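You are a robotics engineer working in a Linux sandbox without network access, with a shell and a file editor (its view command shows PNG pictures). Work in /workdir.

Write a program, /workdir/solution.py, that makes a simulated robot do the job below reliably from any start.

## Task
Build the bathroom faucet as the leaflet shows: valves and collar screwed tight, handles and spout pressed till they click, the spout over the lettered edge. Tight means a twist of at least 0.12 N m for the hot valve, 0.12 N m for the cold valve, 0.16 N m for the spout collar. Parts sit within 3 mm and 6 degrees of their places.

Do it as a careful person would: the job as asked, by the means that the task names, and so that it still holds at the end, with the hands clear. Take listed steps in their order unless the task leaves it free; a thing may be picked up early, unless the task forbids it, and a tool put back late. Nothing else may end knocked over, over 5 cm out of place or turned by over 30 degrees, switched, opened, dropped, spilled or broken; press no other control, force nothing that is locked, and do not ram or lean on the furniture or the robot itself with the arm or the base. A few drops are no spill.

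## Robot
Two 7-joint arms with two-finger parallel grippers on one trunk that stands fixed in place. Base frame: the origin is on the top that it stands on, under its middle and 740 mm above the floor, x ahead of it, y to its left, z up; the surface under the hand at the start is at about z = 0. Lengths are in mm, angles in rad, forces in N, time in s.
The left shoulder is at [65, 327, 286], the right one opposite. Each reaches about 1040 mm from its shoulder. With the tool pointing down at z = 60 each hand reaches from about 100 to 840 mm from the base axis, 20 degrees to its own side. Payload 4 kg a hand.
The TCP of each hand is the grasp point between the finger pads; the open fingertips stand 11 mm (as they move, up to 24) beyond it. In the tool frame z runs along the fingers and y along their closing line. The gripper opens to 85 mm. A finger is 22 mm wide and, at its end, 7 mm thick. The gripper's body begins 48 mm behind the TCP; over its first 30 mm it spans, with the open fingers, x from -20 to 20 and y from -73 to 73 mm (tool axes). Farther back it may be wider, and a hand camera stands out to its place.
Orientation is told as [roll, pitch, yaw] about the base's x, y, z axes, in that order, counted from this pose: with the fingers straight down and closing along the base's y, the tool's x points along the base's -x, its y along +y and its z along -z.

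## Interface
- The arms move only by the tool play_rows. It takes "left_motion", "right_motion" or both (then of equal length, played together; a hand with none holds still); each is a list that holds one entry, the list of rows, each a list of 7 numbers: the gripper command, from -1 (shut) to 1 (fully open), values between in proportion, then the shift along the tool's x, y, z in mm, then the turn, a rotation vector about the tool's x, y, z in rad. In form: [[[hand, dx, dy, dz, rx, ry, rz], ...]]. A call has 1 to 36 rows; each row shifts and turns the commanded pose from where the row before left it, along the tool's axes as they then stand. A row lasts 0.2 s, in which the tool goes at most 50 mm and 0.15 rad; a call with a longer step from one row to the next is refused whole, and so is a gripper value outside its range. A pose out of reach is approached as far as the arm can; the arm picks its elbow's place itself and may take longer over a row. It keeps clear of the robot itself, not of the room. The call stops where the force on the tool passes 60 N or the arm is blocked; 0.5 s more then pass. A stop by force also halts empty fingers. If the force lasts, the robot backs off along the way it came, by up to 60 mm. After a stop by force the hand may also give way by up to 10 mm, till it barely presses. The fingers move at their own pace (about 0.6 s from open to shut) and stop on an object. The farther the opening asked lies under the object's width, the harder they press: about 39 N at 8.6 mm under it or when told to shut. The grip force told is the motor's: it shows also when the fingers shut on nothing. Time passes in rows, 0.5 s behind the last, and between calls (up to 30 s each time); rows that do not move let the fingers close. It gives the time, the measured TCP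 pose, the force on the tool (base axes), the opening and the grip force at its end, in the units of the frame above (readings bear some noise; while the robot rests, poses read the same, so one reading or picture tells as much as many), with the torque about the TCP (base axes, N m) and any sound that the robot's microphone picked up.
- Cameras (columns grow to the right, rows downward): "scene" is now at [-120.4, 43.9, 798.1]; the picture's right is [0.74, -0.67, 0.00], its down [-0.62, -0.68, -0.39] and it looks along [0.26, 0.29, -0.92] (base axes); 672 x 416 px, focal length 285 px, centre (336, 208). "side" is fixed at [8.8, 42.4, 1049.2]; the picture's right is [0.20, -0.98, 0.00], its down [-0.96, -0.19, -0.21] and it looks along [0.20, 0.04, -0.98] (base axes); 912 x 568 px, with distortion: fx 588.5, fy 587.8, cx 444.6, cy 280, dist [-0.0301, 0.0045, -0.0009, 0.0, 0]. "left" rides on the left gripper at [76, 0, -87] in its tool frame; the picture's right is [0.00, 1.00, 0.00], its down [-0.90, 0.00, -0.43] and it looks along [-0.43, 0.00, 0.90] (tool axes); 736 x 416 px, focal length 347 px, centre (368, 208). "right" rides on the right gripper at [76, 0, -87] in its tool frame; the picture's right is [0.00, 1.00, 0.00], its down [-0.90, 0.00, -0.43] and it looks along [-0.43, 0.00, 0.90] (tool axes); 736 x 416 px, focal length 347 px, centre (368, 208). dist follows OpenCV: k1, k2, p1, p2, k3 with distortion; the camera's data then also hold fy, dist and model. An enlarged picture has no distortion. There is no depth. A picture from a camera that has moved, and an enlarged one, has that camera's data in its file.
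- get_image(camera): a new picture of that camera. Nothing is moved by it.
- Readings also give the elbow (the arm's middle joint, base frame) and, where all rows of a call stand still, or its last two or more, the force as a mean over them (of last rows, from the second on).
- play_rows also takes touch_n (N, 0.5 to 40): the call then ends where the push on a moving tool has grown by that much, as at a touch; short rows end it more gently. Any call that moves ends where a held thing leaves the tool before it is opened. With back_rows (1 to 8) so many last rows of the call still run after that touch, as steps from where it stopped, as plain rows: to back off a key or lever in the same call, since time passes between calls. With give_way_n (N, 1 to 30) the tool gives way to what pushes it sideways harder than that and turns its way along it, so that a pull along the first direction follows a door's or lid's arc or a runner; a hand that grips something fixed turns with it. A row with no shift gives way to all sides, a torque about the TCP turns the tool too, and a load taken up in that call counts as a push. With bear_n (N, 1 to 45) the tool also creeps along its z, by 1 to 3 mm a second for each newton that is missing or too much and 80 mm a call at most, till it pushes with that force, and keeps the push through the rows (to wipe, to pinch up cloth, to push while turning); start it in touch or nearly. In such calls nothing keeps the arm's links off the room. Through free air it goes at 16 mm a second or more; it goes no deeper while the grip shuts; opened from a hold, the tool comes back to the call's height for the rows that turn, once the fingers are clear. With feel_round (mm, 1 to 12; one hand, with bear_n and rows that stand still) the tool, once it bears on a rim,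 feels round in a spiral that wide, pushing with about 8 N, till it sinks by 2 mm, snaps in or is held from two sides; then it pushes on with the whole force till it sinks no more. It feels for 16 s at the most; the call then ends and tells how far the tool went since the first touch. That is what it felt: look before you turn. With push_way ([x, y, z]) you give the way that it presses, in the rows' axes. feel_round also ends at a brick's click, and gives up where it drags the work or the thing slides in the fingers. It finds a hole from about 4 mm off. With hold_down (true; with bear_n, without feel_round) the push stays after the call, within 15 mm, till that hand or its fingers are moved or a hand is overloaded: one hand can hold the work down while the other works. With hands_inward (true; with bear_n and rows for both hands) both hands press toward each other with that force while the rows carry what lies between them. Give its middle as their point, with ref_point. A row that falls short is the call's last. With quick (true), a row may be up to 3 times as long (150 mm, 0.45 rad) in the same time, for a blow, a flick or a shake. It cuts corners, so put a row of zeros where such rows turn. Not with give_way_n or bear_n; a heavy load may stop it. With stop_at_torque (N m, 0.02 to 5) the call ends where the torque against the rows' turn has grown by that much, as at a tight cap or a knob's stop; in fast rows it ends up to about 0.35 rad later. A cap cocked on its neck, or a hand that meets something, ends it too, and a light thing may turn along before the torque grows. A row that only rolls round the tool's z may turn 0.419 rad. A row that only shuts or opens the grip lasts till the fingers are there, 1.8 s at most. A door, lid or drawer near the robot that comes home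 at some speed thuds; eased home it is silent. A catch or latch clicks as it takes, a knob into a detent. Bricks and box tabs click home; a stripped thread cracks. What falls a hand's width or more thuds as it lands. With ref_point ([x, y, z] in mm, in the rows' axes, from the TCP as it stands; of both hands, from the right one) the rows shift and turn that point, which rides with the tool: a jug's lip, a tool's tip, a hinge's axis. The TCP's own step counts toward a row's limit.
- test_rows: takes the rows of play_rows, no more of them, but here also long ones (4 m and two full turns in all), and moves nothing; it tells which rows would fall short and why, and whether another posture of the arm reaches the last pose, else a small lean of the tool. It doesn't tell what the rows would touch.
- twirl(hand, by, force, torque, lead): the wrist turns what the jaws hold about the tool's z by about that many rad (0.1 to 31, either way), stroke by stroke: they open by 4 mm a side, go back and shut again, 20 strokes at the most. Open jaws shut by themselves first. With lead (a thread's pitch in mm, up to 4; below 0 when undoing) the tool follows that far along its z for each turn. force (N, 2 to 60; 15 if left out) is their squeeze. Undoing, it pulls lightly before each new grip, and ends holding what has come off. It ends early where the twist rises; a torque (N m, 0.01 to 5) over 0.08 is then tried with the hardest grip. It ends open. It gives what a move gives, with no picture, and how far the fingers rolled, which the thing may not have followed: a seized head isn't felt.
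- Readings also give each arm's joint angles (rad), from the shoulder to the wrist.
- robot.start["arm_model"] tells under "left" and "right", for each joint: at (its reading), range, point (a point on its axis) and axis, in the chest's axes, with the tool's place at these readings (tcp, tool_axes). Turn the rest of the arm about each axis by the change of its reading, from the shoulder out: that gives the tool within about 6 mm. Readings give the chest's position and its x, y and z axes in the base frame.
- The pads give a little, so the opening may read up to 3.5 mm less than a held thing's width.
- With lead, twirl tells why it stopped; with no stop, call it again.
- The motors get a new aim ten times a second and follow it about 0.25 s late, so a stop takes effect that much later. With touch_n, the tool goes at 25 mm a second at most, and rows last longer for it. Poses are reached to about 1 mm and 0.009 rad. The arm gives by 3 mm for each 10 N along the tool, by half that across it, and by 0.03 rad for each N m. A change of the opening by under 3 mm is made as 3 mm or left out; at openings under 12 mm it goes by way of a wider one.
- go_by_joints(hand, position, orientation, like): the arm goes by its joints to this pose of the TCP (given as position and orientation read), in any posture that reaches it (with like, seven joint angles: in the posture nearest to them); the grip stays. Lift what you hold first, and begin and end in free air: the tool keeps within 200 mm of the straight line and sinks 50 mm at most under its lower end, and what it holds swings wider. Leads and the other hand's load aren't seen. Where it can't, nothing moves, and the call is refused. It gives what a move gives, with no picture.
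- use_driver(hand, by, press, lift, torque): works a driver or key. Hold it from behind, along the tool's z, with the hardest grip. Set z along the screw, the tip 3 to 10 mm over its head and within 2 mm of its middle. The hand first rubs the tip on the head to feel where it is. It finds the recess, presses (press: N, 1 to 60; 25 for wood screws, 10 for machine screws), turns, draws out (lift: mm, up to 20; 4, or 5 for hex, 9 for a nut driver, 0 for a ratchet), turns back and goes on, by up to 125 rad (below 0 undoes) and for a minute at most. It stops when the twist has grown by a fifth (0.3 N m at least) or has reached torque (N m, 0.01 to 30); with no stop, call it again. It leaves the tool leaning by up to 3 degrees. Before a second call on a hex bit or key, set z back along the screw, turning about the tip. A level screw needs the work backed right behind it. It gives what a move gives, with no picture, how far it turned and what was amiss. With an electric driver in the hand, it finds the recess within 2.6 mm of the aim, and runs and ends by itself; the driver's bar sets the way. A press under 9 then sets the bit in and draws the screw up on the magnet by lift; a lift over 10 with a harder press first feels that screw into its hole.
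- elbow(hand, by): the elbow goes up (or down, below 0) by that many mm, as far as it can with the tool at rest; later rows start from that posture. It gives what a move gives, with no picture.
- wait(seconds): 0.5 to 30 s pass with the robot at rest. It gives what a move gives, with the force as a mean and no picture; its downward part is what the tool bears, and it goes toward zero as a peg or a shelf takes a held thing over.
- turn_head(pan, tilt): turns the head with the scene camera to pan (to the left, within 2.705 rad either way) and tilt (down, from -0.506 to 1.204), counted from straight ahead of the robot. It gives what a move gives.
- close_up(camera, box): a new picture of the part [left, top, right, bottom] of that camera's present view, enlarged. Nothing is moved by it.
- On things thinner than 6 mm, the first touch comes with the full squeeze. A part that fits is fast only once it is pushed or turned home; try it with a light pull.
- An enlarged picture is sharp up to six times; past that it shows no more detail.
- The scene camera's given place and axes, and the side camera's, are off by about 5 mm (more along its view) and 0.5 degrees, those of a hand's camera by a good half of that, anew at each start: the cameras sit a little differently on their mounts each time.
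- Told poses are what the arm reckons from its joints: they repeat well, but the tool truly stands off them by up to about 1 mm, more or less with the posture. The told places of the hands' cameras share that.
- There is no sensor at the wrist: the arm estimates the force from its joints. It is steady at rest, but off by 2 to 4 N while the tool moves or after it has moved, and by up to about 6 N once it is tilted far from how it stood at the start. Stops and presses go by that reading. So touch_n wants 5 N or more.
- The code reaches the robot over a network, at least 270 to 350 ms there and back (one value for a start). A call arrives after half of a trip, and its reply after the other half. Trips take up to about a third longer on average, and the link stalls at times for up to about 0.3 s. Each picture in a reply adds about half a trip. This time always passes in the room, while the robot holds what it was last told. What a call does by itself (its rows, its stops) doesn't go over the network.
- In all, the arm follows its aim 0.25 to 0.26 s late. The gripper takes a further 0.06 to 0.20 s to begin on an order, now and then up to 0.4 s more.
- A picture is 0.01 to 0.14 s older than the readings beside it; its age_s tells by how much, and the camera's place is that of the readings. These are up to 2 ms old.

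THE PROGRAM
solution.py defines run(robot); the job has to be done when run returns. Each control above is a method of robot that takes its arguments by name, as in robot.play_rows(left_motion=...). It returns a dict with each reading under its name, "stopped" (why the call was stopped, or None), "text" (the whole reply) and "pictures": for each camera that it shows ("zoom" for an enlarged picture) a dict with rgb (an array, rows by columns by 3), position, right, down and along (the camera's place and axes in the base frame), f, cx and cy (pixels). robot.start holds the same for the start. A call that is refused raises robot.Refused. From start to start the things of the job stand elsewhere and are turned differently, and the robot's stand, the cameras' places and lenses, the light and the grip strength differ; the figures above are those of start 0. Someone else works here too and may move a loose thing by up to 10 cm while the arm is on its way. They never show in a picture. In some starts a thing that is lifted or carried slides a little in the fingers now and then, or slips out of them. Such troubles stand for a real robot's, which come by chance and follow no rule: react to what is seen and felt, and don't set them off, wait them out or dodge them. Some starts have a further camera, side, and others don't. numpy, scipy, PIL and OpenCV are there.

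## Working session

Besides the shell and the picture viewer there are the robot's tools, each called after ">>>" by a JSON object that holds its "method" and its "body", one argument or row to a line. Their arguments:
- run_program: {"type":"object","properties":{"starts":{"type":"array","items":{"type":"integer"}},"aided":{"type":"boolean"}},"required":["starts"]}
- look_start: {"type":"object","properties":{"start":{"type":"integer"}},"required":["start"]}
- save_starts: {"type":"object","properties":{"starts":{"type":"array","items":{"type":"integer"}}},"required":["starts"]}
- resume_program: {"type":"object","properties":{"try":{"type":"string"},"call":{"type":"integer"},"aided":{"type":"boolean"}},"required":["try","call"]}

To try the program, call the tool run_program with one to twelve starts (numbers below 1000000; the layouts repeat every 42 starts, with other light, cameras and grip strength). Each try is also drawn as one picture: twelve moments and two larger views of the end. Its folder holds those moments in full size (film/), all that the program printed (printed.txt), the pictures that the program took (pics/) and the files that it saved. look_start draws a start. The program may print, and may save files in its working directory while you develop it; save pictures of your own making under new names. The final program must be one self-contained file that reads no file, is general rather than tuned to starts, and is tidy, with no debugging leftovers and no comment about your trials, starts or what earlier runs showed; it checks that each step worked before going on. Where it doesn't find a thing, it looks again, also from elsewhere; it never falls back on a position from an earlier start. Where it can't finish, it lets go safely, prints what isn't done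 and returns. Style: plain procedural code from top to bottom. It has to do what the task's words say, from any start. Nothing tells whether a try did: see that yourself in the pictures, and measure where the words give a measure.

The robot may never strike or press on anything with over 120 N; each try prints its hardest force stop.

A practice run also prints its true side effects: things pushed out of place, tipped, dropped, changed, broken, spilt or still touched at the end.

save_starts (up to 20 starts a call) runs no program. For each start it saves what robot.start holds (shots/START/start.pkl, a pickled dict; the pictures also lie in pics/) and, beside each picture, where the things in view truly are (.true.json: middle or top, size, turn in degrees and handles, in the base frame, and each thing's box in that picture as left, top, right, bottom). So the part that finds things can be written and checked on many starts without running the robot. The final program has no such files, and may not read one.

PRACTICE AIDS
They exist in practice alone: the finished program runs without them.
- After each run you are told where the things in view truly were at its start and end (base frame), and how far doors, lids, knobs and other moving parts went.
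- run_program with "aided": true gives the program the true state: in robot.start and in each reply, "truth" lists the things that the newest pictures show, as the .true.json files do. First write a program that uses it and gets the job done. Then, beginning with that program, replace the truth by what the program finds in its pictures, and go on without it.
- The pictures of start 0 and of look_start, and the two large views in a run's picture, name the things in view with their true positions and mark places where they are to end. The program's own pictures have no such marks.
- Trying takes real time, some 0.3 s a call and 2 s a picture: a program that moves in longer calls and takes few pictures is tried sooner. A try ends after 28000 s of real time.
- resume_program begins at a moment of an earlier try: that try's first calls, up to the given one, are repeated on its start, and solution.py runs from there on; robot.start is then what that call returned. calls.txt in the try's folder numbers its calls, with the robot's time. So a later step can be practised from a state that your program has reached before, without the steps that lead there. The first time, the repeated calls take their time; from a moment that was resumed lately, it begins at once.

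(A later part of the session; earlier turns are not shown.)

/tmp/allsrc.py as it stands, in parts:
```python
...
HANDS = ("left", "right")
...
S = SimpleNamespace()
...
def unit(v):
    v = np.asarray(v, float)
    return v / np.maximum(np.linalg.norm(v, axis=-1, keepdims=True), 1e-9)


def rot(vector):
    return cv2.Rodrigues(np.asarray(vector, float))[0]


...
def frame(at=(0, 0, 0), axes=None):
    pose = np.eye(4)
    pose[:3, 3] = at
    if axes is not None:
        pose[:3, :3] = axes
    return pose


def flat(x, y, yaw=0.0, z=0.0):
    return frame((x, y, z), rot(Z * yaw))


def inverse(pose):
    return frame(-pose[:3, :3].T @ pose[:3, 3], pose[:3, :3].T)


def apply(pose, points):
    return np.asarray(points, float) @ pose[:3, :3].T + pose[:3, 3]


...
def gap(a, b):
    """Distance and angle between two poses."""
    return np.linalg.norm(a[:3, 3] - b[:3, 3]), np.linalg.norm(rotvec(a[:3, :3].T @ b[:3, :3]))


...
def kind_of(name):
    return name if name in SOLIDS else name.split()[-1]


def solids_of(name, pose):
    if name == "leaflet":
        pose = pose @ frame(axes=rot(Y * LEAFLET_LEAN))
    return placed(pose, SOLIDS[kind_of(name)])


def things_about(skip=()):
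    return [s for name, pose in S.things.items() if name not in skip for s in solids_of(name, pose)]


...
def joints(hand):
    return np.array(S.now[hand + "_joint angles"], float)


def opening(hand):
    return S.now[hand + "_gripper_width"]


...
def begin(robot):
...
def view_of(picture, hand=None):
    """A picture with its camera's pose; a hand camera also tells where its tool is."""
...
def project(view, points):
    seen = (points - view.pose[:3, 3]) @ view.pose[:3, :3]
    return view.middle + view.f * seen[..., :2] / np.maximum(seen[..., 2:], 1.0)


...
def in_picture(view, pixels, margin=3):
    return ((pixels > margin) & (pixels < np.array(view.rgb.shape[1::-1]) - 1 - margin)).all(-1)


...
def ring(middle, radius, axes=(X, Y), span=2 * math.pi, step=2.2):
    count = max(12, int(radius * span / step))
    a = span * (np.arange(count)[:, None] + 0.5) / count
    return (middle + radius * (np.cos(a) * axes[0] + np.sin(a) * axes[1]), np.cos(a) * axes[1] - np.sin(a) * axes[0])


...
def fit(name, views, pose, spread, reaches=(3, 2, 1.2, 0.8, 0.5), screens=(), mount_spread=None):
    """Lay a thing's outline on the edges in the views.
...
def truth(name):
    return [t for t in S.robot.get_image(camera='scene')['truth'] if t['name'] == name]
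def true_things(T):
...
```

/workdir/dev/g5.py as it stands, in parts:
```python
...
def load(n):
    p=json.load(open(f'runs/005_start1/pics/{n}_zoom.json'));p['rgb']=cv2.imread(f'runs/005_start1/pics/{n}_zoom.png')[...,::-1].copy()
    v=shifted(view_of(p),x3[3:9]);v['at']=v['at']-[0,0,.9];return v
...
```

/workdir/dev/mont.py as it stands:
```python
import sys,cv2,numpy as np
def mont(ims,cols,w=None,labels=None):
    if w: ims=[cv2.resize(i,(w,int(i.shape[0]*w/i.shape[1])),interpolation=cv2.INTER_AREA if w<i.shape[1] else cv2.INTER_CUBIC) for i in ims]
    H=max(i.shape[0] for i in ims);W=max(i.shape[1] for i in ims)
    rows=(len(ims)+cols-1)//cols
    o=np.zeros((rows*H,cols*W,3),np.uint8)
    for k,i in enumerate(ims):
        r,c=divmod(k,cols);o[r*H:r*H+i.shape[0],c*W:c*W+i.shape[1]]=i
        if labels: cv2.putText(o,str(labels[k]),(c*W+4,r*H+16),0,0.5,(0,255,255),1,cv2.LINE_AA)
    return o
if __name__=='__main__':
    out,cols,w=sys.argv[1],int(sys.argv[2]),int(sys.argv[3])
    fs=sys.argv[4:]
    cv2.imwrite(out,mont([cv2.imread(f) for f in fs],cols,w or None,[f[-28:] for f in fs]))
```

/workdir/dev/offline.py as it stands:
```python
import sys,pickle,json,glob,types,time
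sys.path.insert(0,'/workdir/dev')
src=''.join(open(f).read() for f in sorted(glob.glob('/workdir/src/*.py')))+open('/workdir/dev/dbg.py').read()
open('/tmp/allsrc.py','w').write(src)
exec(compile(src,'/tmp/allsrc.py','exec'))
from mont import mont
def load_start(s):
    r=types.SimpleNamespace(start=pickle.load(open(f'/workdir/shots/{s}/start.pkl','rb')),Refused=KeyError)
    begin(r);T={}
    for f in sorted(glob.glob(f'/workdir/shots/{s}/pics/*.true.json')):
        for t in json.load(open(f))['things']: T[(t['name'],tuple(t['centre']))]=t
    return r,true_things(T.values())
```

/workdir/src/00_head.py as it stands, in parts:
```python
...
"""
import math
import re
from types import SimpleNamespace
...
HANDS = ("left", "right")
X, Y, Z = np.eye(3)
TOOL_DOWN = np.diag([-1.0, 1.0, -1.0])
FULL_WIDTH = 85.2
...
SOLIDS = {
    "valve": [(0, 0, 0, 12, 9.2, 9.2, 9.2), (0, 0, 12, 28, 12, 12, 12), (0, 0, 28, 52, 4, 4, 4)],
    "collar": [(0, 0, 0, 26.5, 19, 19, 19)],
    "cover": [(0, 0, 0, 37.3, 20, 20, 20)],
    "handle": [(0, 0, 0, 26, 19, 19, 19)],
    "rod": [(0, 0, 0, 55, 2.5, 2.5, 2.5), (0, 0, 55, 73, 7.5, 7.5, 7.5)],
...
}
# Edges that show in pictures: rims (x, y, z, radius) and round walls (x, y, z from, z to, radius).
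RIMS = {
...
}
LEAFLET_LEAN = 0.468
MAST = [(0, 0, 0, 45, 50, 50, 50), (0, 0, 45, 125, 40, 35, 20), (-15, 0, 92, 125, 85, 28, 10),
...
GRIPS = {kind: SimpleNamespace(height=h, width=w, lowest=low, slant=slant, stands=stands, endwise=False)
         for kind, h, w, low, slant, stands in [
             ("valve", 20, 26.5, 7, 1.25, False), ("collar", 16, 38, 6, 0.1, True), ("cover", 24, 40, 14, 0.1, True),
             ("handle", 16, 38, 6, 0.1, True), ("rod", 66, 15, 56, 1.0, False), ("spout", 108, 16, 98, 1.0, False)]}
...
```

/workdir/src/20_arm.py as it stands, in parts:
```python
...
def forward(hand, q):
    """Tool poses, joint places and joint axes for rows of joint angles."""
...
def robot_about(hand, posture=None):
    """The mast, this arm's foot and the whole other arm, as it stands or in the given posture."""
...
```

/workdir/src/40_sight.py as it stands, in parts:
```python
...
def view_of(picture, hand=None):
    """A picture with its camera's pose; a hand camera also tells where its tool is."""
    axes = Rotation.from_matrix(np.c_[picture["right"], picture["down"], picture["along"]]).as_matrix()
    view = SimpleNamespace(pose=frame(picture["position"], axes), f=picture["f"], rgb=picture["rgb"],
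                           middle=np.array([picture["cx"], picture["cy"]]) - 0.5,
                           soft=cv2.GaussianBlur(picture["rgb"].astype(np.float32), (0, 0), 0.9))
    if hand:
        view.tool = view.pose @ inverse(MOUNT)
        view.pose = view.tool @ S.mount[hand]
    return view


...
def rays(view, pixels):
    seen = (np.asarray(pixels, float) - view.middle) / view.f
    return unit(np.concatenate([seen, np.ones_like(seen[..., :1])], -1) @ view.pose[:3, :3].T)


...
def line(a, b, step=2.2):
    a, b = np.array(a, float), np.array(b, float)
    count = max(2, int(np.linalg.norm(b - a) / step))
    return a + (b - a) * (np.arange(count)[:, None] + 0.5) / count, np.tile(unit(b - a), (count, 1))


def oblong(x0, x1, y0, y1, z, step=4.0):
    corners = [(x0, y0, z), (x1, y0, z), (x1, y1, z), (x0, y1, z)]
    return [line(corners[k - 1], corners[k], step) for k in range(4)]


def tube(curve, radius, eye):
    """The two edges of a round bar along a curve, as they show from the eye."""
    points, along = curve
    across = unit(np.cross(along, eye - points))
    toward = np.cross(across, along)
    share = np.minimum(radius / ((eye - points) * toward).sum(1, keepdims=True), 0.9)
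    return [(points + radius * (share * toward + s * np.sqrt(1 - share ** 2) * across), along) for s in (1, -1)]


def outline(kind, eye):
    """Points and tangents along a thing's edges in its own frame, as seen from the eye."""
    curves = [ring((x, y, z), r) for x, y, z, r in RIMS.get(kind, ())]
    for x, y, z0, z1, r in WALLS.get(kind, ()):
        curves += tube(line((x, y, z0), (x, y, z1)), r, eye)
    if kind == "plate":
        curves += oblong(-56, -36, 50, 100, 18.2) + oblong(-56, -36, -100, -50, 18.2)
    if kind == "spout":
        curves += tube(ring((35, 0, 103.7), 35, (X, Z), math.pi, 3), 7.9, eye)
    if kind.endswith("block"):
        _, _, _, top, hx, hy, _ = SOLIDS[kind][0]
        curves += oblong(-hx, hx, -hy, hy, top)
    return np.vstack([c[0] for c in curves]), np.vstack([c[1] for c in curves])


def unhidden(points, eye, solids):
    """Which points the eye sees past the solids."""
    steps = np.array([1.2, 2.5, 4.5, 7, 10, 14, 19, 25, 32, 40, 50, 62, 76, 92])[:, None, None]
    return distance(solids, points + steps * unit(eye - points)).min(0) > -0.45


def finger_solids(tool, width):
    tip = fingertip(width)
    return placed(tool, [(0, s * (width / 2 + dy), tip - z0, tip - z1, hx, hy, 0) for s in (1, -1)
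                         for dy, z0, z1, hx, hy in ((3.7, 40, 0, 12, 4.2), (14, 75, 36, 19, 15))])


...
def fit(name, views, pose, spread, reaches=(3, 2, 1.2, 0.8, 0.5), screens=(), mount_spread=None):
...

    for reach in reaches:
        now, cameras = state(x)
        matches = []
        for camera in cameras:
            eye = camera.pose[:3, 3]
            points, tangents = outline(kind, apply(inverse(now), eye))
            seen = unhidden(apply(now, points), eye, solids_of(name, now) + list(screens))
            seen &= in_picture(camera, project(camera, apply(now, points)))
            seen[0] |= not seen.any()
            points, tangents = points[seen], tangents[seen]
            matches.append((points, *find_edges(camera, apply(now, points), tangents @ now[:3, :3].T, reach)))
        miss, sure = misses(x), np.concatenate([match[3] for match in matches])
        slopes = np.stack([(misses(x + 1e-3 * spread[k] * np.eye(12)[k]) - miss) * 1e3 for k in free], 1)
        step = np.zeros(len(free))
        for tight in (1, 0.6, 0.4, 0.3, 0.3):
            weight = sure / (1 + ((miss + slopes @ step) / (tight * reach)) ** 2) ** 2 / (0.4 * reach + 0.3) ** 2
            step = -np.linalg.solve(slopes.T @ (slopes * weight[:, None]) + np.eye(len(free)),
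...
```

View /workdir/view/a.png

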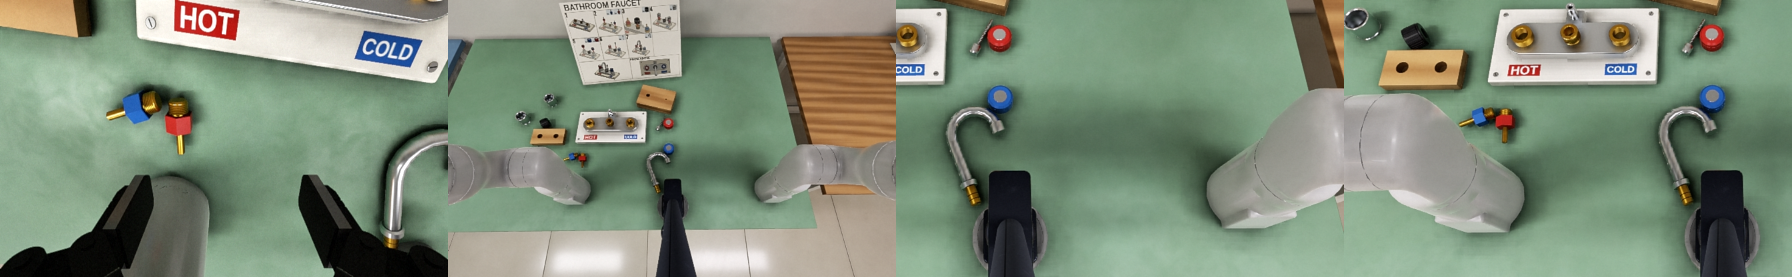

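```bash
cd /workdir
cat > dev/data.py <<'EOF'
from offline import *
def load_run(d):
    TT,st=pickle.load(open(f'/workdir/runs/{d}/truth.pkl','rb'))
    L=pickle.load(open(f'/workdir/runs/{d}/log.pkl','rb'))
    begin(types.SimpleNamespace(start=st,Refused=KeyError))
    return TT,L
def mkview(l):
    p=l['pose']; v=view_of(dict(position=p[:3,3],right=p[:3,0],down=p[:3,1],along=p[:3,2],f=l['f'],rgb=l['rgb'],cx=l['middle'][0]+.5,cy=l['middle'][1]+.5))
    if l.get('tool') is not None: v.tool=l['tool']
    return v
def set_state(l):
    S.now=dict(S.now)
    for h in HANDS:
        if 'q' in l: S.now[h+'_joint angles']=l['q'][h]; S.now[h+'_gripper_width']=l['w'][h]
EOF
cat > dev/c1.py <<'EOF'
from data import *
import collections
D=collections.defaultdict(list)
for d in sorted(glob.glob('/workdir/runs/016_*')):
    TT,L=load_run(d.split('/')[-1]); T=true_things(TT)
    for l in L[1:]:
        if l['tag']=='head': continue
        v=mkview(l); set_state(l)
        rgb=v.soft.reshape(-1,3); gr=(rgb[:,1]-rgb[:,[0,2]].max(1))/rgb[:,1]; tab=np.median(rgb[gr>.08],0)
        D['table'].append(np.r_[tab,tab[1]])
        for n,p in T.items():
            k=kind_of(n)
            if k not in('cover','collar','handle','valve','plate','spout block'): continue
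            if k!='spout block':
                f=fit(n,[v],p,(8,8,0,0,0,0.0),(8,6,4,2,1,.6))
                if f.match<.35: continue
                p=f.pose
            pts={'cover':ring((0,0,37.3),12)[0],'collar':ring((0,0,26.5),14)[0],'handle':ring((0,0,26),14)[0],'valve':ring((-8,0,20),3)[0],'plate':ring((45,70,18),8)[0],'spout block':ring((20,0,34),8)[0]}[k]
            sets=[(n if k in('handle','valve') else k,pts)]
            if k=='valve': sets.append(('thread',ring((-5,0,5),3)[0]))
            if k=='plate': sets+=[('port',ring((0,75,52),12.7)[0]),('hotlabel',ring((-46,75,18),8)[0])]
            for nn,pts in sets:
                u=project(v,apply(p,pts))
                if not in_picture(v,u).all(): continue
                c=np.median(v.soft[u[:,1].round().astype(int),u[:,0].round().astype(int)],0)
                D[nn].append(np.r_[c,tab[1]])
for n,a in D.items():
    a=np.array(a); hsv=cv2.cvtColor(a[None,:,:3].astype(np.float32),cv2.COLOR_RGB2HSV)[0]; h=(hsv[:,0]+60)%360-60
    q=[0,3,10,50,90,97,100]
    print(f'{n:12s}',len(a),'h',np.percentile(h,q).round(),'s',np.percentile(hsv[:,1],q).round(2),'v',np.percentile(hsv[:,2],q).round(),'green',np.percentile((a[:,1]-(a[:,0]+a[:,2])/2)/a[:,1],q).round(2))
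EOF
cd dev && python3 c1.py
```

```text
table        131 h [ 86. 100. 108. 130. 149. 153. 157.] s [0.16 0.18 0.2  0.24 0.31 0.31 0.32] v [103. 110. 114. 138. 166. 181. 193.] green [0.15 0.17 0.18 0.22 0.23 0.24 0.24]
cover        61 h [-20.  15.  23.  69. 200. 204. 212.] s [0.   0.01 0.01 0.05 0.13 0.16 0.21] v [ 70.  82.  91. 134. 232. 255. 255.] green [-0.01 -0.01 -0.01  0.01  0.03  0.04  0.04]
spout block  58 h [-11.  11.  28.  31.  47. 117. 191.] s [0.02 0.04 0.12 0.54 0.62 0.63 0.64] v [  9.  50.  76. 151. 175. 196. 215.] green [-0.05 -0.04 -0.02  0.01  0.07  0.11  0.12]
hot valve    23 h [  1.   1.   1.   2.   3.  97. 100.] s [0.28 0.28 0.61 0.76 0.89 0.89 0.9 ] v [ 92.  95. 105. 168. 196. 205. 216.] green [-3.19 -2.86 -2.67 -1.33 -0.71  0.22  0.23]
thread       50 h [  2.   3.  30.  38.  44.  51. 217.] s [0.26 0.53 0.75 0.83 0.91 0.93 0.94] v [ 57.  87.  94. 145. 178. 193. 199.] green [-1.97 -1.33 -0.02  0.17  0.21  0.23  0.31]
cold handle  27 h [212. 214. 215. 216. 217. 218. 218.] s [0.47 0.48 0.64 0.79 0.84 0.89 0.89] v [124. 124. 126. 168. 200. 217. 237.] green [-0.24 -0.24 -0.21 -0.16 -0.09 -0.04 -0.02]
collar       35 h [-58. -39. -33.  19. 263. 279. 286.] s [0.01 0.02 0.02 0.08 0.25 0.3  0.32] v [12. 12. 17. 29. 72. 74. 75.] green [-0.11 -0.11 -0.07 -0.04 -0.    0.    0.01]
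cold valve   28 h [215. 215. 216. 216. 218. 219. 219.] s [0.64 0.66 0.71 0.8  0.84 0.88 0.92] v [ 95. 112. 122. 148. 177. 178. 179.] green [-0.36 -0.26 -0.21 -0.17 -0.13 -0.12 -0.12]
plate        34 h [ 17.  18.  25.  38. 150. 194. 195.] s [0.03 0.03 0.03 0.06 0.15 0.16 0.35] v [  9.  11. 172. 197. 229. 236. 242.] green [-0.01 -0.01 -0.01  0.01  0.03  0.03  0.26]
port         33 h [ 35.  35.  35.  39.  53.  65. 199.] s [0.11 0.47 0.54 0.87 0.92 0.92 0.95] v [ 85.  88. 102. 143. 252. 254. 254.] green [0.02 0.11 0.12 0.18 0.24 0.24 0.25]
hotlabel     32 h [-27.  -5.  -2.   3.   6.   6.   6.] s [0.02 0.12 0.32 0.41 0.56 0.6  0.62] v [136. 137. 144. 168. 188. 230. 253.] green [-0.75 -0.67 -0.54 -0.3  -0.22 -0.07 -0.01]
hot handle   30 h [ 0.  1.  1.  2.  4. 10. 37.] s [0.38 0.39 0.44 0.83 0.88 0.89 0.89] v [ 11. 109. 129. 168. 210. 217. 221.] green [-2.67 -2.62 -2.54 -2.04 -0.32 -0.21  0.05]
```

```bash
cd /workdir && python3 - <<'EOF'
p='src/00_head.py'; s=open(p).read()
old=s[s.index('# Edges that show in pictures'):s.index('LEAFLET_LEAN')]
new='''# What shows in pictures: rims (x, y, z, radius), round walls (colour, x, y, z from, z to, radius) and
# rings on flat faces (colour, x, y, z, radius, facing up or down).  "tint" is red for hot and blue for cold.
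RIMS = {
    "valve": [(0, 0, 0, 8.5), (0, 0, 52, 3.6), (0, 0, 28, 4), (0, 0, 12, 12.3), (0, 0, 28, 12.3)],
    "collar": [(0, 0, 26.5, 10), (0, 0, 26.5, 18.1), (0, 0, 25, 8.5), (0, 0, 25.5, 19), (0, 0, 0.5, 19), (0, 0, 0, 15)],
    "cover": [(0, 0, 37.3, 5), (0, 0, 37.3, 18.5), (0, 0, 35.7, 20), (0, 0, 0.5, 20), (0, 0, 0, 17)],
    "handle": [(0, 0, 26, 10), (0, 0, 25.8, 16), (0, 0, 22.8, 19), (0, 0, 0.5, 19), (0, 0, 0, 4.5)],
    "rod": [(0, 0, 73, 5.45), (0, 0, 70.8, 7.45), (0, 0, 56.7, 7.45), (0, 0, 0, 2)],
    "spout": [(0, 0, 35.8, 12), (0, 0, 29, 12), (0, 0, 0, 7), (70, 0, 105.7, 9.5), (70, 0, 89, 9.5)],
    "plate": [(0, y, z, r) for y in (75, -75) for z, r in ((52, 10.45), (52, 15), (51, 9.45), (51, 16))]
    + [(0, 0, 60, 8.95), (0, 0, 60, 12.3), (0, 0, 59, 7.95), (0, 0, 59, 13.3), (38, 0, 68.1, 4.43), (38, 0, 68.1, 6.57)]
    + [(x, y, 19.7, 3.6) for x in (53, -53) for y in (118, -118)],
}
WALLS = {
    "valve": [("tint", 0, 0, 13, 27, 12.3), ("brass", 0, 0, 1, 12, 9.2), ("brass", 0, 0, 29, 51, 4)],
    "collar": [("black", 0, 0, 1, 25, 19)],
    "cover": [("grey", 0, 0, 1, 35, 20)],
    "handle": [("tint", 0, 0, 1, 22, 19)],
    "rod": [("grey", 0, 0, 57, 70.5, 7.45), ("grey", 0, 0, 1, 56, 2.55)],
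    "spout": [("grey", 0, 0, 40, 103.7, 7.9), ("grey", 70, 0, 89, 105, 9.5), ("brass", 0, 0, 1, 28, 7.7)],
}
FACES = {
    "valve": [("tint", 0, 0, 28, 8, 1), ("brass", 0, 0, 52, 1, 1)],
    "collar": [("black", 0, 0, 26.5, 14, 1), ("black", 0, 0, 0, 17, -1)],
    "cover": [("grey", 0, 0, 37.3, 9, 1), ("grey", 0, 0, 37.3, 15, 1), ("grey", 0, 0, 0, 18.5, -1)],
    "handle": [("tint", 0, 0, 26, 13.5, 1), ("grey", 0, 0, 26, 5, 1), ("tint", 0, 0, 0, 12, -1), ("tint", 0, 0, 0, 8, -1)],
    "rod": [("grey", 0, 0, 73, 2.5, 1)],
    "plate": [("brass", 0, 0, 60, 10.5, 1), ("brass", 0, 75, 52, 12.7, 1), ("brass", 0, -75, 52, 12.7, 1),
              ("red", -46, 75, 18, 8, 1), ("blue", -46, -75, 18, 8, 1)]
    + [("grey", x, y, 18, 6, 1) for x, y in ((-48, 0), (-35, 116), (-35, -116), (52, 95), (52, -95))],
    "valve block": [("wood", 0, y, 20, 24, 1) for y in (-30, 30)],
    "spout block": [("wood", x, y, 34, 12, 1) for x in (-27, 27) for y in (-52, 0, 52)],
    "leaflet": [("grey", 0.505 * z, y, z, 1, 1) for z in (12, 130, 250) for y in (-195, -100, 0, 100, 195)],
}
HUES = {"red": (2, 15), "blue": (215, 20), "brass": (42, 22), "wood": (31, 14)}
# How finely each kind of thing is looked for (mm), and in how many headings.
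GRAINS = {"valve": (3, 24), "collar": (3, 16), "cover": (3, 16), "handle": (3, 16), "rod": (2.5, 48), "spout": (4, 48),
          "plate": (7, 72), "valve block": (5, 36), "spout block": (5, 48), "leaflet": (12, 90)}
'''
s=s.replace(old,new)
open(p,'w').write(s)

p='src/40_sight.py'; s=open(p).read()
s=s.replace('''soft=cv2.GaussianBlur(picture["rgb"].astype(np.float32), (0, 0), 0.9))''','''soft=cv2.GaussianBlur(picture["rgb"].astype(np.float32), (0, 0), 0.9), maps={})''')
old=s[s.index('def oblong'):s.index('def unhidden')]
new='''def oblong(x0, x1, y0, y1, z, step=4.0):
    corners = [(x0, y0, z), (x1, y0, z), (x1, y1, z), (x0, y1, z)]
    return [line(corners[k - 1], corners[k], step) for k in range(4)]


def bars(kind):
    """A thing's round bars: colour, points and tangents along the middle, radius."""
    found = [(colour, *line((x, y, z0), (x, y, z1)), r) for colour, x, y, z0, z1, r in WALLS.get(kind, ())]
    return found + [("grey", *ring((35, 0, 103.7), 35, (X, Z), math.pi, 3), 7.9)] * (kind == "spout")


@functools.cache
def edges(kind, rough=False):
    """Points, tangents and offsets of a thing's edges; the side of a bar is offset from its middle."""
    curves = [ring((x, y, z), r) for x, y, z, r in RIMS.get(kind, ())]
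    if kind == "plate":
        curves += oblong(-56, -36, 50, 100, 18.2) + oblong(-56, -36, -100, -50, 18.2)
        curves += oblong(-65, 65, -130, 130, 17, 1.5) * rough
    if kind.endswith("block"):
        _, _, _, top, hx, hy, _ = SOLIDS[kind][0]
        curves += oblong(-hx, hx, -hy, hy, top)
    if kind == "leaflet":
        slope = rot(Y * (LEAFLET_LEAN - math.pi / 2)).T
        curves += [(points @ slope, along @ slope) for points, along in oblong(0, 297, -210, 210, 0, 8)]
    curves = [(points, along, 0 * points[:, :1]) for points, along in curves]
    curves += [(points, along, 0 * points[:, :1] + side) for _, points, along, r in bars(kind) for side in (r, -r)]
    return [np.vstack(part)[::1 + rough * sum(map(len, part)) // 70] for part in zip(*curves)]


def outline(kind, eye):
    """Points and tangents along a thing's edges in its own frame, as seen from the eye."""
    points, along, offset = edges(kind)
    across = unit(np.cross(along, eye - points))
    toward = np.cross(across, along)
    share = np.minimum(np.abs(offset) / np.maximum(((eye - points) * toward).sum(1, keepdims=True), 1), 0.9)
    return points + np.abs(offset) * share * toward + offset * np.sqrt(1 - share ** 2) * across, along


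'''
s=s.replace(old,new)
open(p,'w').write(s)
p='src/00_head.py'; s=open(p).read()
s=s.replace("import math\n","import functools\nimport math\n")
open(p,'w').write(s)
EOF
cat > src/45_find.py <<'EOF'


# ---------------------------------------------------------------- finding things in a picture

def ramp(x, low, high):
    return np.clip((x - low) / (high - low), 0, 1)


def colour_map(view, colour):
    """How well each pixel fits a colour, from 0 to 1."""
    if colour not in view.maps:
        hue, saturation, value = cv2.split(cv2.cvtColor(view.soft, cv2.COLOR_RGB2HSV))
        red, green, blue = cv2.split(view.soft + 4)
        table = ramp(1 - (red + blue) / (2 * green), 0.06, 0.13)
        plain = (1 - table) * ramp(saturation, 0.5, 0.35)
        if colour in HUES:
            middle, width = HUES[colour]
            fits = ramp(np.abs((hue - middle + 180) % 360 - 180), width + 4, width - 4) * ramp(saturation, 0.24, 0.36)
        elif colour == "table":
            fits = table * (hue > 70) * (hue < 175) * (saturation < 0.5)
        elif colour == "black":
            fits = np.maximum(ramp(value, 45, 30), plain * ramp(value, 120, 80))
        else:
            fits = plain * ramp(value, 35, 60)
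        view.maps[colour] = fits
    return view.maps[colour]


def edge_field(view, blur):
    """The doubled direction of the edges near each pixel, of length 1 where there is one clear edge."""
    blur = 1.3 ** round(math.log(max(blur, 0.8), 1.3))
    if blur not in view.maps:
        soft = cv2.GaussianBlur(view.soft, (0, 0), 0.35 * blur)
        gx, gy = (cv2.Sobel(soft, -1, k, 1 - k) / 8 for k in (1, 0))
        xx, yy, xy = (cv2.GaussianBlur(g.sum(2), (0, 0), 0.7 * blur) for g in (gx * gx, gy * gy, gx * gy))
        view.maps[blur] = np.dstack([yy - xx, -2 * xy]) / (xx + yy + 40 / blur ** 1.3)[..., None]
    return view.maps[blur]


def cover_up(view, solids):
    """Note which pixels are not taken up by these solids."""
    clear = np.ones(view.rgb.shape[:2], np.uint8)
    a = (np.arange(12)[:, None] + 0.5) * math.pi / 6
    around = np.c_[np.cos(a), np.sin(a)]
    for pose, (hx, hy, hz, r) in solids:
        rim = np.sign(around) * (hx - r, hy - r) + r * around
        points = apply(pose, [(x, y, z) for x, y in rim for z in np.linspace(-hz, hz, 7)])
        points = points[(points - view.pose[:3, 3]) @ view.pose[:3, 2] > 15]
        if len(points) > 2:
            cv2.fillConvexPoly(clear, cv2.convexHull(project(view, points).astype(np.int32)), 0)
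    view.clear = clear
    return view


def look_up(view, image, pixels):
    """The image's values at the pixels, and which of them are in clear sight."""
    x, y = (np.clip(pixels[..., k] + 0.5, 0, n - 1).astype(int) for k, n in enumerate(view.clear.shape[::-1]))
    return image[y, x], view.clear[y, x] * in_picture(view, pixels, 1)


@functools.cache
def patches(name):
    """Coloured points on a thing: colour, points, the axes of their faces or bars, radius of the bar."""
    kind = kind_of(name)
    found = [(colour, ring((x, y, z), r, step=99)[0][::2], np.tile(Z * way, (6, 1)), 0)
             for colour, x, y, z, r, way in FACES.get(kind, ())]
    found += [(colour, points[1::2], along[1::2], r) for colour, points, along, r in bars(kind)]
    tint = "red" if name.startswith("hot") else "blue"
    return [(tint if colour == "tint" else colour, *rest) for colour, *rest in found]


def upper_patches(name, poses):
    """For each patch: its colour, its points at each pose, and which of them face up."""
    for colour, points, axes, radius in patches(name):
        rise = poses[:, 2, :3] @ axes.T
        at = poses[:, None, :3, 3] + points @ poses[:, :3, :3].transpose(0, 2, 1) + 0.8 * radius * Z
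        yield colour, at, np.abs(rise) < 0.6 if radius else rise > 0.6


def colour_score(name, view, poses):
    """How well the colours of the upper faces fit, for each pose; it falls where much is out of sight."""
    sums = {}
    for colour, at, upper in upper_patches(name, poses):
        fits, seen = look_up(view, colour_map(view, colour), project(view, at))
        sums[colour] = sums.get(colour, 0) + np.array([fits * seen * upper, seen * upper, upper]).sum(2)
    fits, seen, upper = np.array(list(sums.values())).transpose(1, 0, 2)
    return (fits / np.maximum(seen, 0.6 * upper + 1e-6)).sum(0) / np.maximum((upper > 0).sum(0), 1)


def edge_score(name, view, poses, grain):
    """How well the edges run as the thing's would, for each pose."""
    points, along, offset = edges(kind_of(name), True)
    seen = (inverse(view.pose) @ poses).transpose(0, 2, 1)
    points, along = seen[:, None, 3, :3] + points @ seen[:, :3, :3], along @ seen[:, :3, :3]
    depth = np.maximum(points[..., 2:], 1)
    along = unit(along[..., :2] - along[..., 2:] * points[..., :2] / depth)
    pixels = view.middle + view.f * (points[..., :2] + offset * along[..., ::-1] * (1, -1)) / depth
    field, seen = look_up(view, edge_field(view, 0.6 * grain * view.f / np.median(depth)), pixels)
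    x, y = along.transpose(2, 0, 1)
    fits = (field[..., 0] * (x * x - y * y) + field[..., 1] * 2 * x * y) * seen
    return fits.sum(1) / np.maximum(seen.sum(1), 0.7 * seen.shape[1])


def attitudes(name, toppled):
    """Poses over the origin in which the thing is set out, or in which it may lie after a fall."""
    kind = kind_of(name)
    headings = [flat(0, 0, a) for a in np.arange(GRAINS[kind][1]) * 2 * math.pi / GRAINS[kind][1]]
    if kind not in GRIPS:
        return headings
    grip = GRIPS[kind]
    middle, on_side = frame((0, 0, -grip.height)), frame((0, 0, grip.width / 2 - (kind == "valve") * 1.7))
    if kind == "spout":
        rolls = [frame((0, 0, 10.5), rot(X * a)) @ middle for a in (math.pi / 2, -math.pi / 2)]
        poses = rolls if toppled else [frame(Z * 5)]
        return [turn @ pose for turn in headings for pose in poses]
    lying = [turn @ on_side @ frame(axes=rot(Y * (math.pi / 2 - 0.08 * (kind == "rod")))) @ middle for turn in headings]
    if kind == "valve":
        leaning = [turn @ frame((0, 0, 16), rot(Y * 1.13)) @ middle for turn in headings]
        return [np.eye(4)] * toppled + lying + leaning
    if kind == "rod":
        return lying if toppled else [frame(Z * 4)]
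    return [np.eye(4)] + ([frame(Z * SOLIDS[kind][0][3], rot(X * math.pi))] + lying) * toppled


def guesses(name, view, toppled, allowed):
    """Poses at which the thing's colours fit the picture; `allowed` tells at which points it may be."""
    grain, found, spots = GRAINS[kind_of(name)][0], [np.zeros((0, 4, 4))], {}
    eye = view.pose[:3, 3]
    for pose in attitudes(name, toppled):
        colour, at = next((c, at[upper]) for c, at, upper in upper_patches(name, pose[None]) if upper.any())
        anchor = at[len(at) // 2]
        key = colour, round(anchor[2])
        if key not in spots:
            step = max(1, int(0.5 * grain * view.f / max(eye[2], 100)))
            fits = cv2.dilate(colour_map(view, colour), np.ones((2 * step + 1,) * 2)) * view.clear
            ways = rays(view, np.argwhere(fits[::step, ::step] > 0.5)[:, ::-1] * step)
            ways = ways[ways[:, 2] < -0.3]
            points = grain * np.unique(((eye + ways * (anchor[2] - eye[2]) / ways[:, 2:])[:, :2] / grain).round(), axis=0)
            spots[key] = points[allowed(np.c_[points, np.full(len(points), anchor[2])])]
        poses = np.tile(pose, (len(spots[key]), 1, 1))
        poses[:, :2, 3] += spots[key] - anchor[:2]
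        found.append(poses[colour_score(name, view, poses) > 0.55])
    return np.concatenate(found)


def shortlist(name, poses, scores, count):
    """The best poses that differ from each other."""
    marks = poses[:, None, :3, 3] + np.array([(0, 0, 0), (0, 0, 30), (0, 30 * (name not in ROUND), 0)]) @ poses[:, :3, :3].transpose(0, 2, 1)
    chosen = []
    while len(chosen) < count and len(scores) and scores.max() > 0.1:
        chosen.append(poses[scores.argmax()])
        scores = scores * (np.abs(marks - marks[scores.argmax()]).max((1, 2)) > 3 * GRAINS[kind_of(name)][0])
    return chosen


def settle(name, view, pose):
    """Fit a rough pose to the picture: resting flat if that fits, else also raised or leaning."""
    grain = GRAINS[kind_of(name)][0]
    turn = 0.1 * (name not in ROUND or abs(pose[2, 2]) < 0.95)
    reaches = (grain, 0.7 * grain, 2, 1.2, 0.8, 0.5)
    screens = things_about([name, "wall"])
    best = fit(name, [view], pose, (grain, grain, 0.7, 0, 0, turn), reaches, screens)
    if best.match < 0.6 and name in ROUND + ("spout",):
        loose = fit(name, [view], best.pose, (4, 4, 4, 0.07, 0.07, turn), reaches, screens)
        best = loose if loose.match > best.match + 0.12 else best
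    best.colour = colour_score(name, view, best.pose[None])[0]
    best.quality = best.match * ramp(best.colour, 0.35, 0.85)
    return best


def spot(name, view, toppled=False, allowed=None):
    """The best fit of the thing anywhere in the picture, or None."""
    poses = guesses(name, view, toppled, allowed or (lambda points: points[:, 2] < np.inf))
    scores = np.zeros(len(poses))
    for k in range(0, len(poses), 3000):
        some = poses[k:k + 3000]
        scores[k:k + 3000] = edge_score(name, view, some, GRAINS[kind_of(name)][0]) * colour_score(name, view, some)
    fits = [settle(name, view, pose) for pose in shortlist(name, poses, scores, 3 + 3 * toppled)]
    S.info = len(poses), scores.max(initial=0)  # DEBUG
    return max(fits, key=lambda found: found.quality, default=None)
EOF
python3 - <<'EOF'
p='/workdir/src/00_head.py'; s=open(p).read()
s=s.replace('''X, Y, Z = np.eye(3)
''','''ROUND = ("hot valve", "cold valve", "collar", "first cover", "second cover", "hot handle", "cold handle", "rod")
PARTS = ROUND + ("spout",)
X, Y, Z = np.eye(3)
''')
open(p,'w').write(s)
p='/workdir/src/40_sight.py'; s=open(p).read()
s=s.replace('''            seen &= in_picture(camera, project(camera, apply(now, points)))
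''','''            seen &= look_up(camera, camera.clear, project(camera, apply(now, points)))[1] > 0
''')
s=s.replace('''    if hand:
        view.tool''','''    view.clear = np.ones(view.rgb.shape[:2], np.uint8)
    if hand:
        view.tool''')
open(p,'w').write(s)
EOF
cat > dev/c2.py <<'EOF'
from data import *
def robot_solids():
    return [s for s in robot_about('left')+robot_about('right') if s[0][2,3]<700 or abs(s[0][1,3])>100]
def prep(l,T):
    v=mkview(l); set_state(l)
    sol=robot_solids()
    if l.get('tool') is not None:
        h=min(HANDS,key=lambda h:np.linalg.norm(forward(h,joints(h))[0][0,:3,3]-v.tool[:3,3]))
        sol=robot_about(h)+finger_solids(v.tool,opening(h))
    return cover_up(v,sol+(solids_of('leaflet',T['leaflet']) if 'leaflet' in T else []))
def mid(n,p): return apply(p,(0,0,GRIPS[kind_of(n)].height if kind_of(n) in GRIPS else 0))
if __name__=='__main__':
  for d in sorted(glob.glob('/workdir/runs/016_*')):
    TT,L=load_run(d.split('/')[-1]); T=true_things(TT); S.things={}
    if 'plate' not in T: continue
    for l in L[:3]:
        v=prep(l,{}); o=f"{d[-7:]} {l['tag']:7s}"
        for n in ('plate','leaflet','spout block'):
            t=time.time(); f=spot(n,v,allowed=lambda p:np.hypot(p[:,0]-300,p[:,1])<800)
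            if f: o+=f" | {n[:5]} q{f.match:.2f} c{f.colour:.2f} d{np.linalg.norm(f.pose[:3,3]-T[n][:3,3]):4.0f} a{np.degrees(gap(f.pose,T[n])[1]):3.0f} n{S.info[0]} e{S.info[1]:.2f} {time.time()-t:.1f}s"
            else: o+=f' | {n} none'
        print(o)
EOF
cd dev && python3 c2.py
```

```text
_start0 start   | plate q0.33 c0.78 d  11 a  0 n44 e0.55 0.5s | leafl q0.03 c1.00 d  22 a  1 n212295 e0.83 7.5s | spout q0.91 c0.79 d 528 a101 n12358 e0.39 0.6s
_start0 plate0  | plate q0.63 c0.96 d  10 a  0 n49 e0.59 0.4s | leafl q0.00 c0.92 d 182 a180 n1700 e0.27 0.6s | spout q0.30 c0.56 d  16 a175 n138 e0.24 0.2s
_start0 head    | plate q0.28 c0.89 d   8 a  0 n45 e0.56 1.8s | leafl q0.03 c1.00 d 597 a180 n188850 e0.53 6.8s | spout q0.76 c1.00 d 609 a 10 n211856 e0.60 3.6s
start10 start   | plate q0.19 c0.64 d  33 a 17 n8 e0.18 0.9s | leafl q0.03 c1.00 d 912 a  0 n60174 e0.55 2.9s | spout q0.66 c1.00 d 583 a152 n69156 e0.64 1.5s
start10 plate0  | plate q0.42 c0.66 d  25 a  9 n3 e0.24 0.3s | leafl q0.00 c0.56 d 191 a152 n37 e0.14 0.2s | spout q0.39 c0.75 d 480 a 26 n679 e0.36 0.2s
start10 head    | plate none | leafl q0.03 c1.00 d 732 a180 n130833 e0.64 5.0s | spout q0.71 c1.00 d 571 a152 n121374 e0.58 2.4s
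start12 start   | plate q0.30 c0.81 d   4 a  1 n35 e0.57 0.3s | leafl q0.03 c0.98 d   9 a  0 n152081 e0.82 5.4s | spout q0.74 c0.91 d  30 a179 n1965 e0.42 0.2s
start12 plate0  | plate q0.59 c0.96 d   4 a  1 n51 e0.65 0.3s | leafl q0.00 c0.88 d 324 a178 n957 e0.34 0.6s | spout q0.72 c0.69 d  31 a179 n1038 e0.30 0.2s
start12 head    | plate q0.33 c0.88 d   7 a  1 n37 e0.60 1.7s | leafl q0.03 c1.00 d 619 a178 n207861 e0.59 8.3s | spout q0.74 c1.00 d 564 a  4 n238364 e0.55 4.6s
start18 start   | plate q0.29 c0.74 d  10 a  1 n30 e0.53 0.7s | leafl q0.03 c1.00 d 919 a  0 n134918 e0.55 5.3s | spout q0.81 c1.00 d 714 a149 n27963 e0.65 0.8s
start18 plate0  | plate q0.40 c0.83 d  11 a  1 n45 e0.71 0.3s | leafl q0.03 c0.67 d 328 a  1 n1552 e0.33 0.6s | spout block none
start18 head    | plate q0.22 c0.72 d  13 a  1 n33 e0.48 2.0s | leafl q0.03 c0.99 d1034 a179 n159535 e0.54 6.4s | spout q0.66 c1.00 d 685 a151 n214535 e0.55 4.3s
start21 start   | plate q0.37 c0.83 d   2 a  0 n48 e0.53 1.2s | leafl q0.03 c1.00 d  15 a  3 n174441 e0.76 7.3s | spout q0.70 c1.00 d 572 a153 n75734 e0.61 1.9s
start21 plate0  | plate q0.20 c0.82 d   5 a  0 n47 e0.56 0.4s | leafl q0.00 c0.88 d 191 a178 n2074 e0.29 0.6s | spout block none
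start21 head    | plate q0.32 c0.88 d   2 a  0 n63 e0.57 1.9s | leafl q0.03 c0.93 d 539 a179 n172815 e0.54 6.1s | spout q0.63 c1.00 d 532 a 25 n234424 e0.55 3.6s
_start3 start   | plate none | leafl q0.03 c0.95 d 631 a  5 n230591 e0.72 7.7s | spout q0.57 c1.00 d 546 a 68 n13537 e0.31 0.4s
_start3 plate0  | plate none | leaflet none | spout block none
start30 start   | plate none | leafl q0.03 c1.00 d 605 a171 n150581 e0.56 6.0s | spout q0.63 c1.00 d 599 a172 n16561 e0.71 0.6s
start30 plate0  | plate none | leaflet none | spout q0.28 c0.67 d 512 a  8 n768 e0.33 0.2s
start30 head    | plate none | leafl q0.03 c0.98 d 830 a  8 n218520 e0.46 8.0s | spout q0.68 c1.00 d 531 a174 n24294 e0.60 0.7s
start33 start   | plate none | leafl q0.03 c1.00 d 623 a178 n78985 e0.65 3.9s | spout q0.81 c0.94 d  10 a180 n38949 e0.64 1.0s
start33 plate0  | plate none | leaflet none | spout q0.65 c0.69 d   8 a179 n479 e0.30 0.2s
start33 head    | plate none | leafl q0.03 c1.00 d 620 a178 n155896 e0.61 5.9s | spout q0.75 c0.94 d  10 a  0 n50957 e0.70 1.2s
start37 start   | plate q0.35 c0.75 d   6 a  1 n29 e0.59 0.7s | leafl q0.03 c1.00 d 774 a  5 n139234 e0.52 4.7s | spout q0.82 c1.00 d 566 a117 n53663 e0.69 1.0s
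start37 plate0  | plate q0.62 c0.93 d   5 a  0 n44 e0.71 0.3s | leafl q0.00 c0.67 d 229 a155 n1201 e0.29 0.4s | spout q0.85 c0.65 d   5 a180 n639 e0.33 0.2s
start37 head    | plate q0.29 c0.81 d   7 a  0 n34 e0.49 1.3s | leafl q0.03 c1.00 d 732 a175 n163479 e0.63 5.3s | spout q0.70 c1.00 d 592 a 29 n222979 e0.56 3.3s
start41 start   | plate none | leafl q0.03 c1.00 d 377 a179 n240890 e0.66 6.7s | spout block none
start41 plate0  | plate none | leaflet none | spout block none
start41 head    | plate none | leafl q0.03 c0.99 d 746 a178 n377672 e0.67 11.1s | spout block none
_start5 start   | plate q0.37 c0.78 d   3 a  0 n36 e0.56 0.9s | leafl q0.03 c1.00 d 729 a  9 n108431 e0.57 4.9s | spout q0.74 c1.00 d 628 a174 n74661 e0.67 1.3s
_start5 plate0  | plate q0.59 c0.93 d   3 a  0 n58 e0.68 0.2s | leafl q0.00 c0.70 d 256 a161 n1133 e0.37 0.4s | spout q0.42 c0.73 d 465 a  5 n630 e0.35 0.1s
_start5 head    | plate q0.40 c0.61 d   5 a  0 n20 e0.41 1.1s | leafl q0.03 c1.00 d 767 a173 n105887 e0.60 4.0s | spout q0.57 c1.00 d 712 a174 n188050 e0.59 2.5s
_start7 start   | plate q0.31 c0.75 d   6 a  0 n26 e0.51 0.2s | leafl q0.01 c1.00 d 619 a174 n147291 e0.43 4.4s | spout q0.40 c0.52 d 492 a163 n1 e0.25 0.2s
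_start7 plate0  | plate q0.57 c0.94 d   6 a  0 n44 e0.58 0.2s | leafl q0.03 c0.73 d 271 a177 n965 e0.27 0.4s | spout q0.41 c0.64 d 495 a164 n1149 e0.36 0.2s
_start7 head    | plate none | leafl q0.03 c1.00 d 722 a174 n148839 e0.67 4.9s | spout q0.79 c0.87 d   5 a  0 n101060 e0.62 1.7s
```

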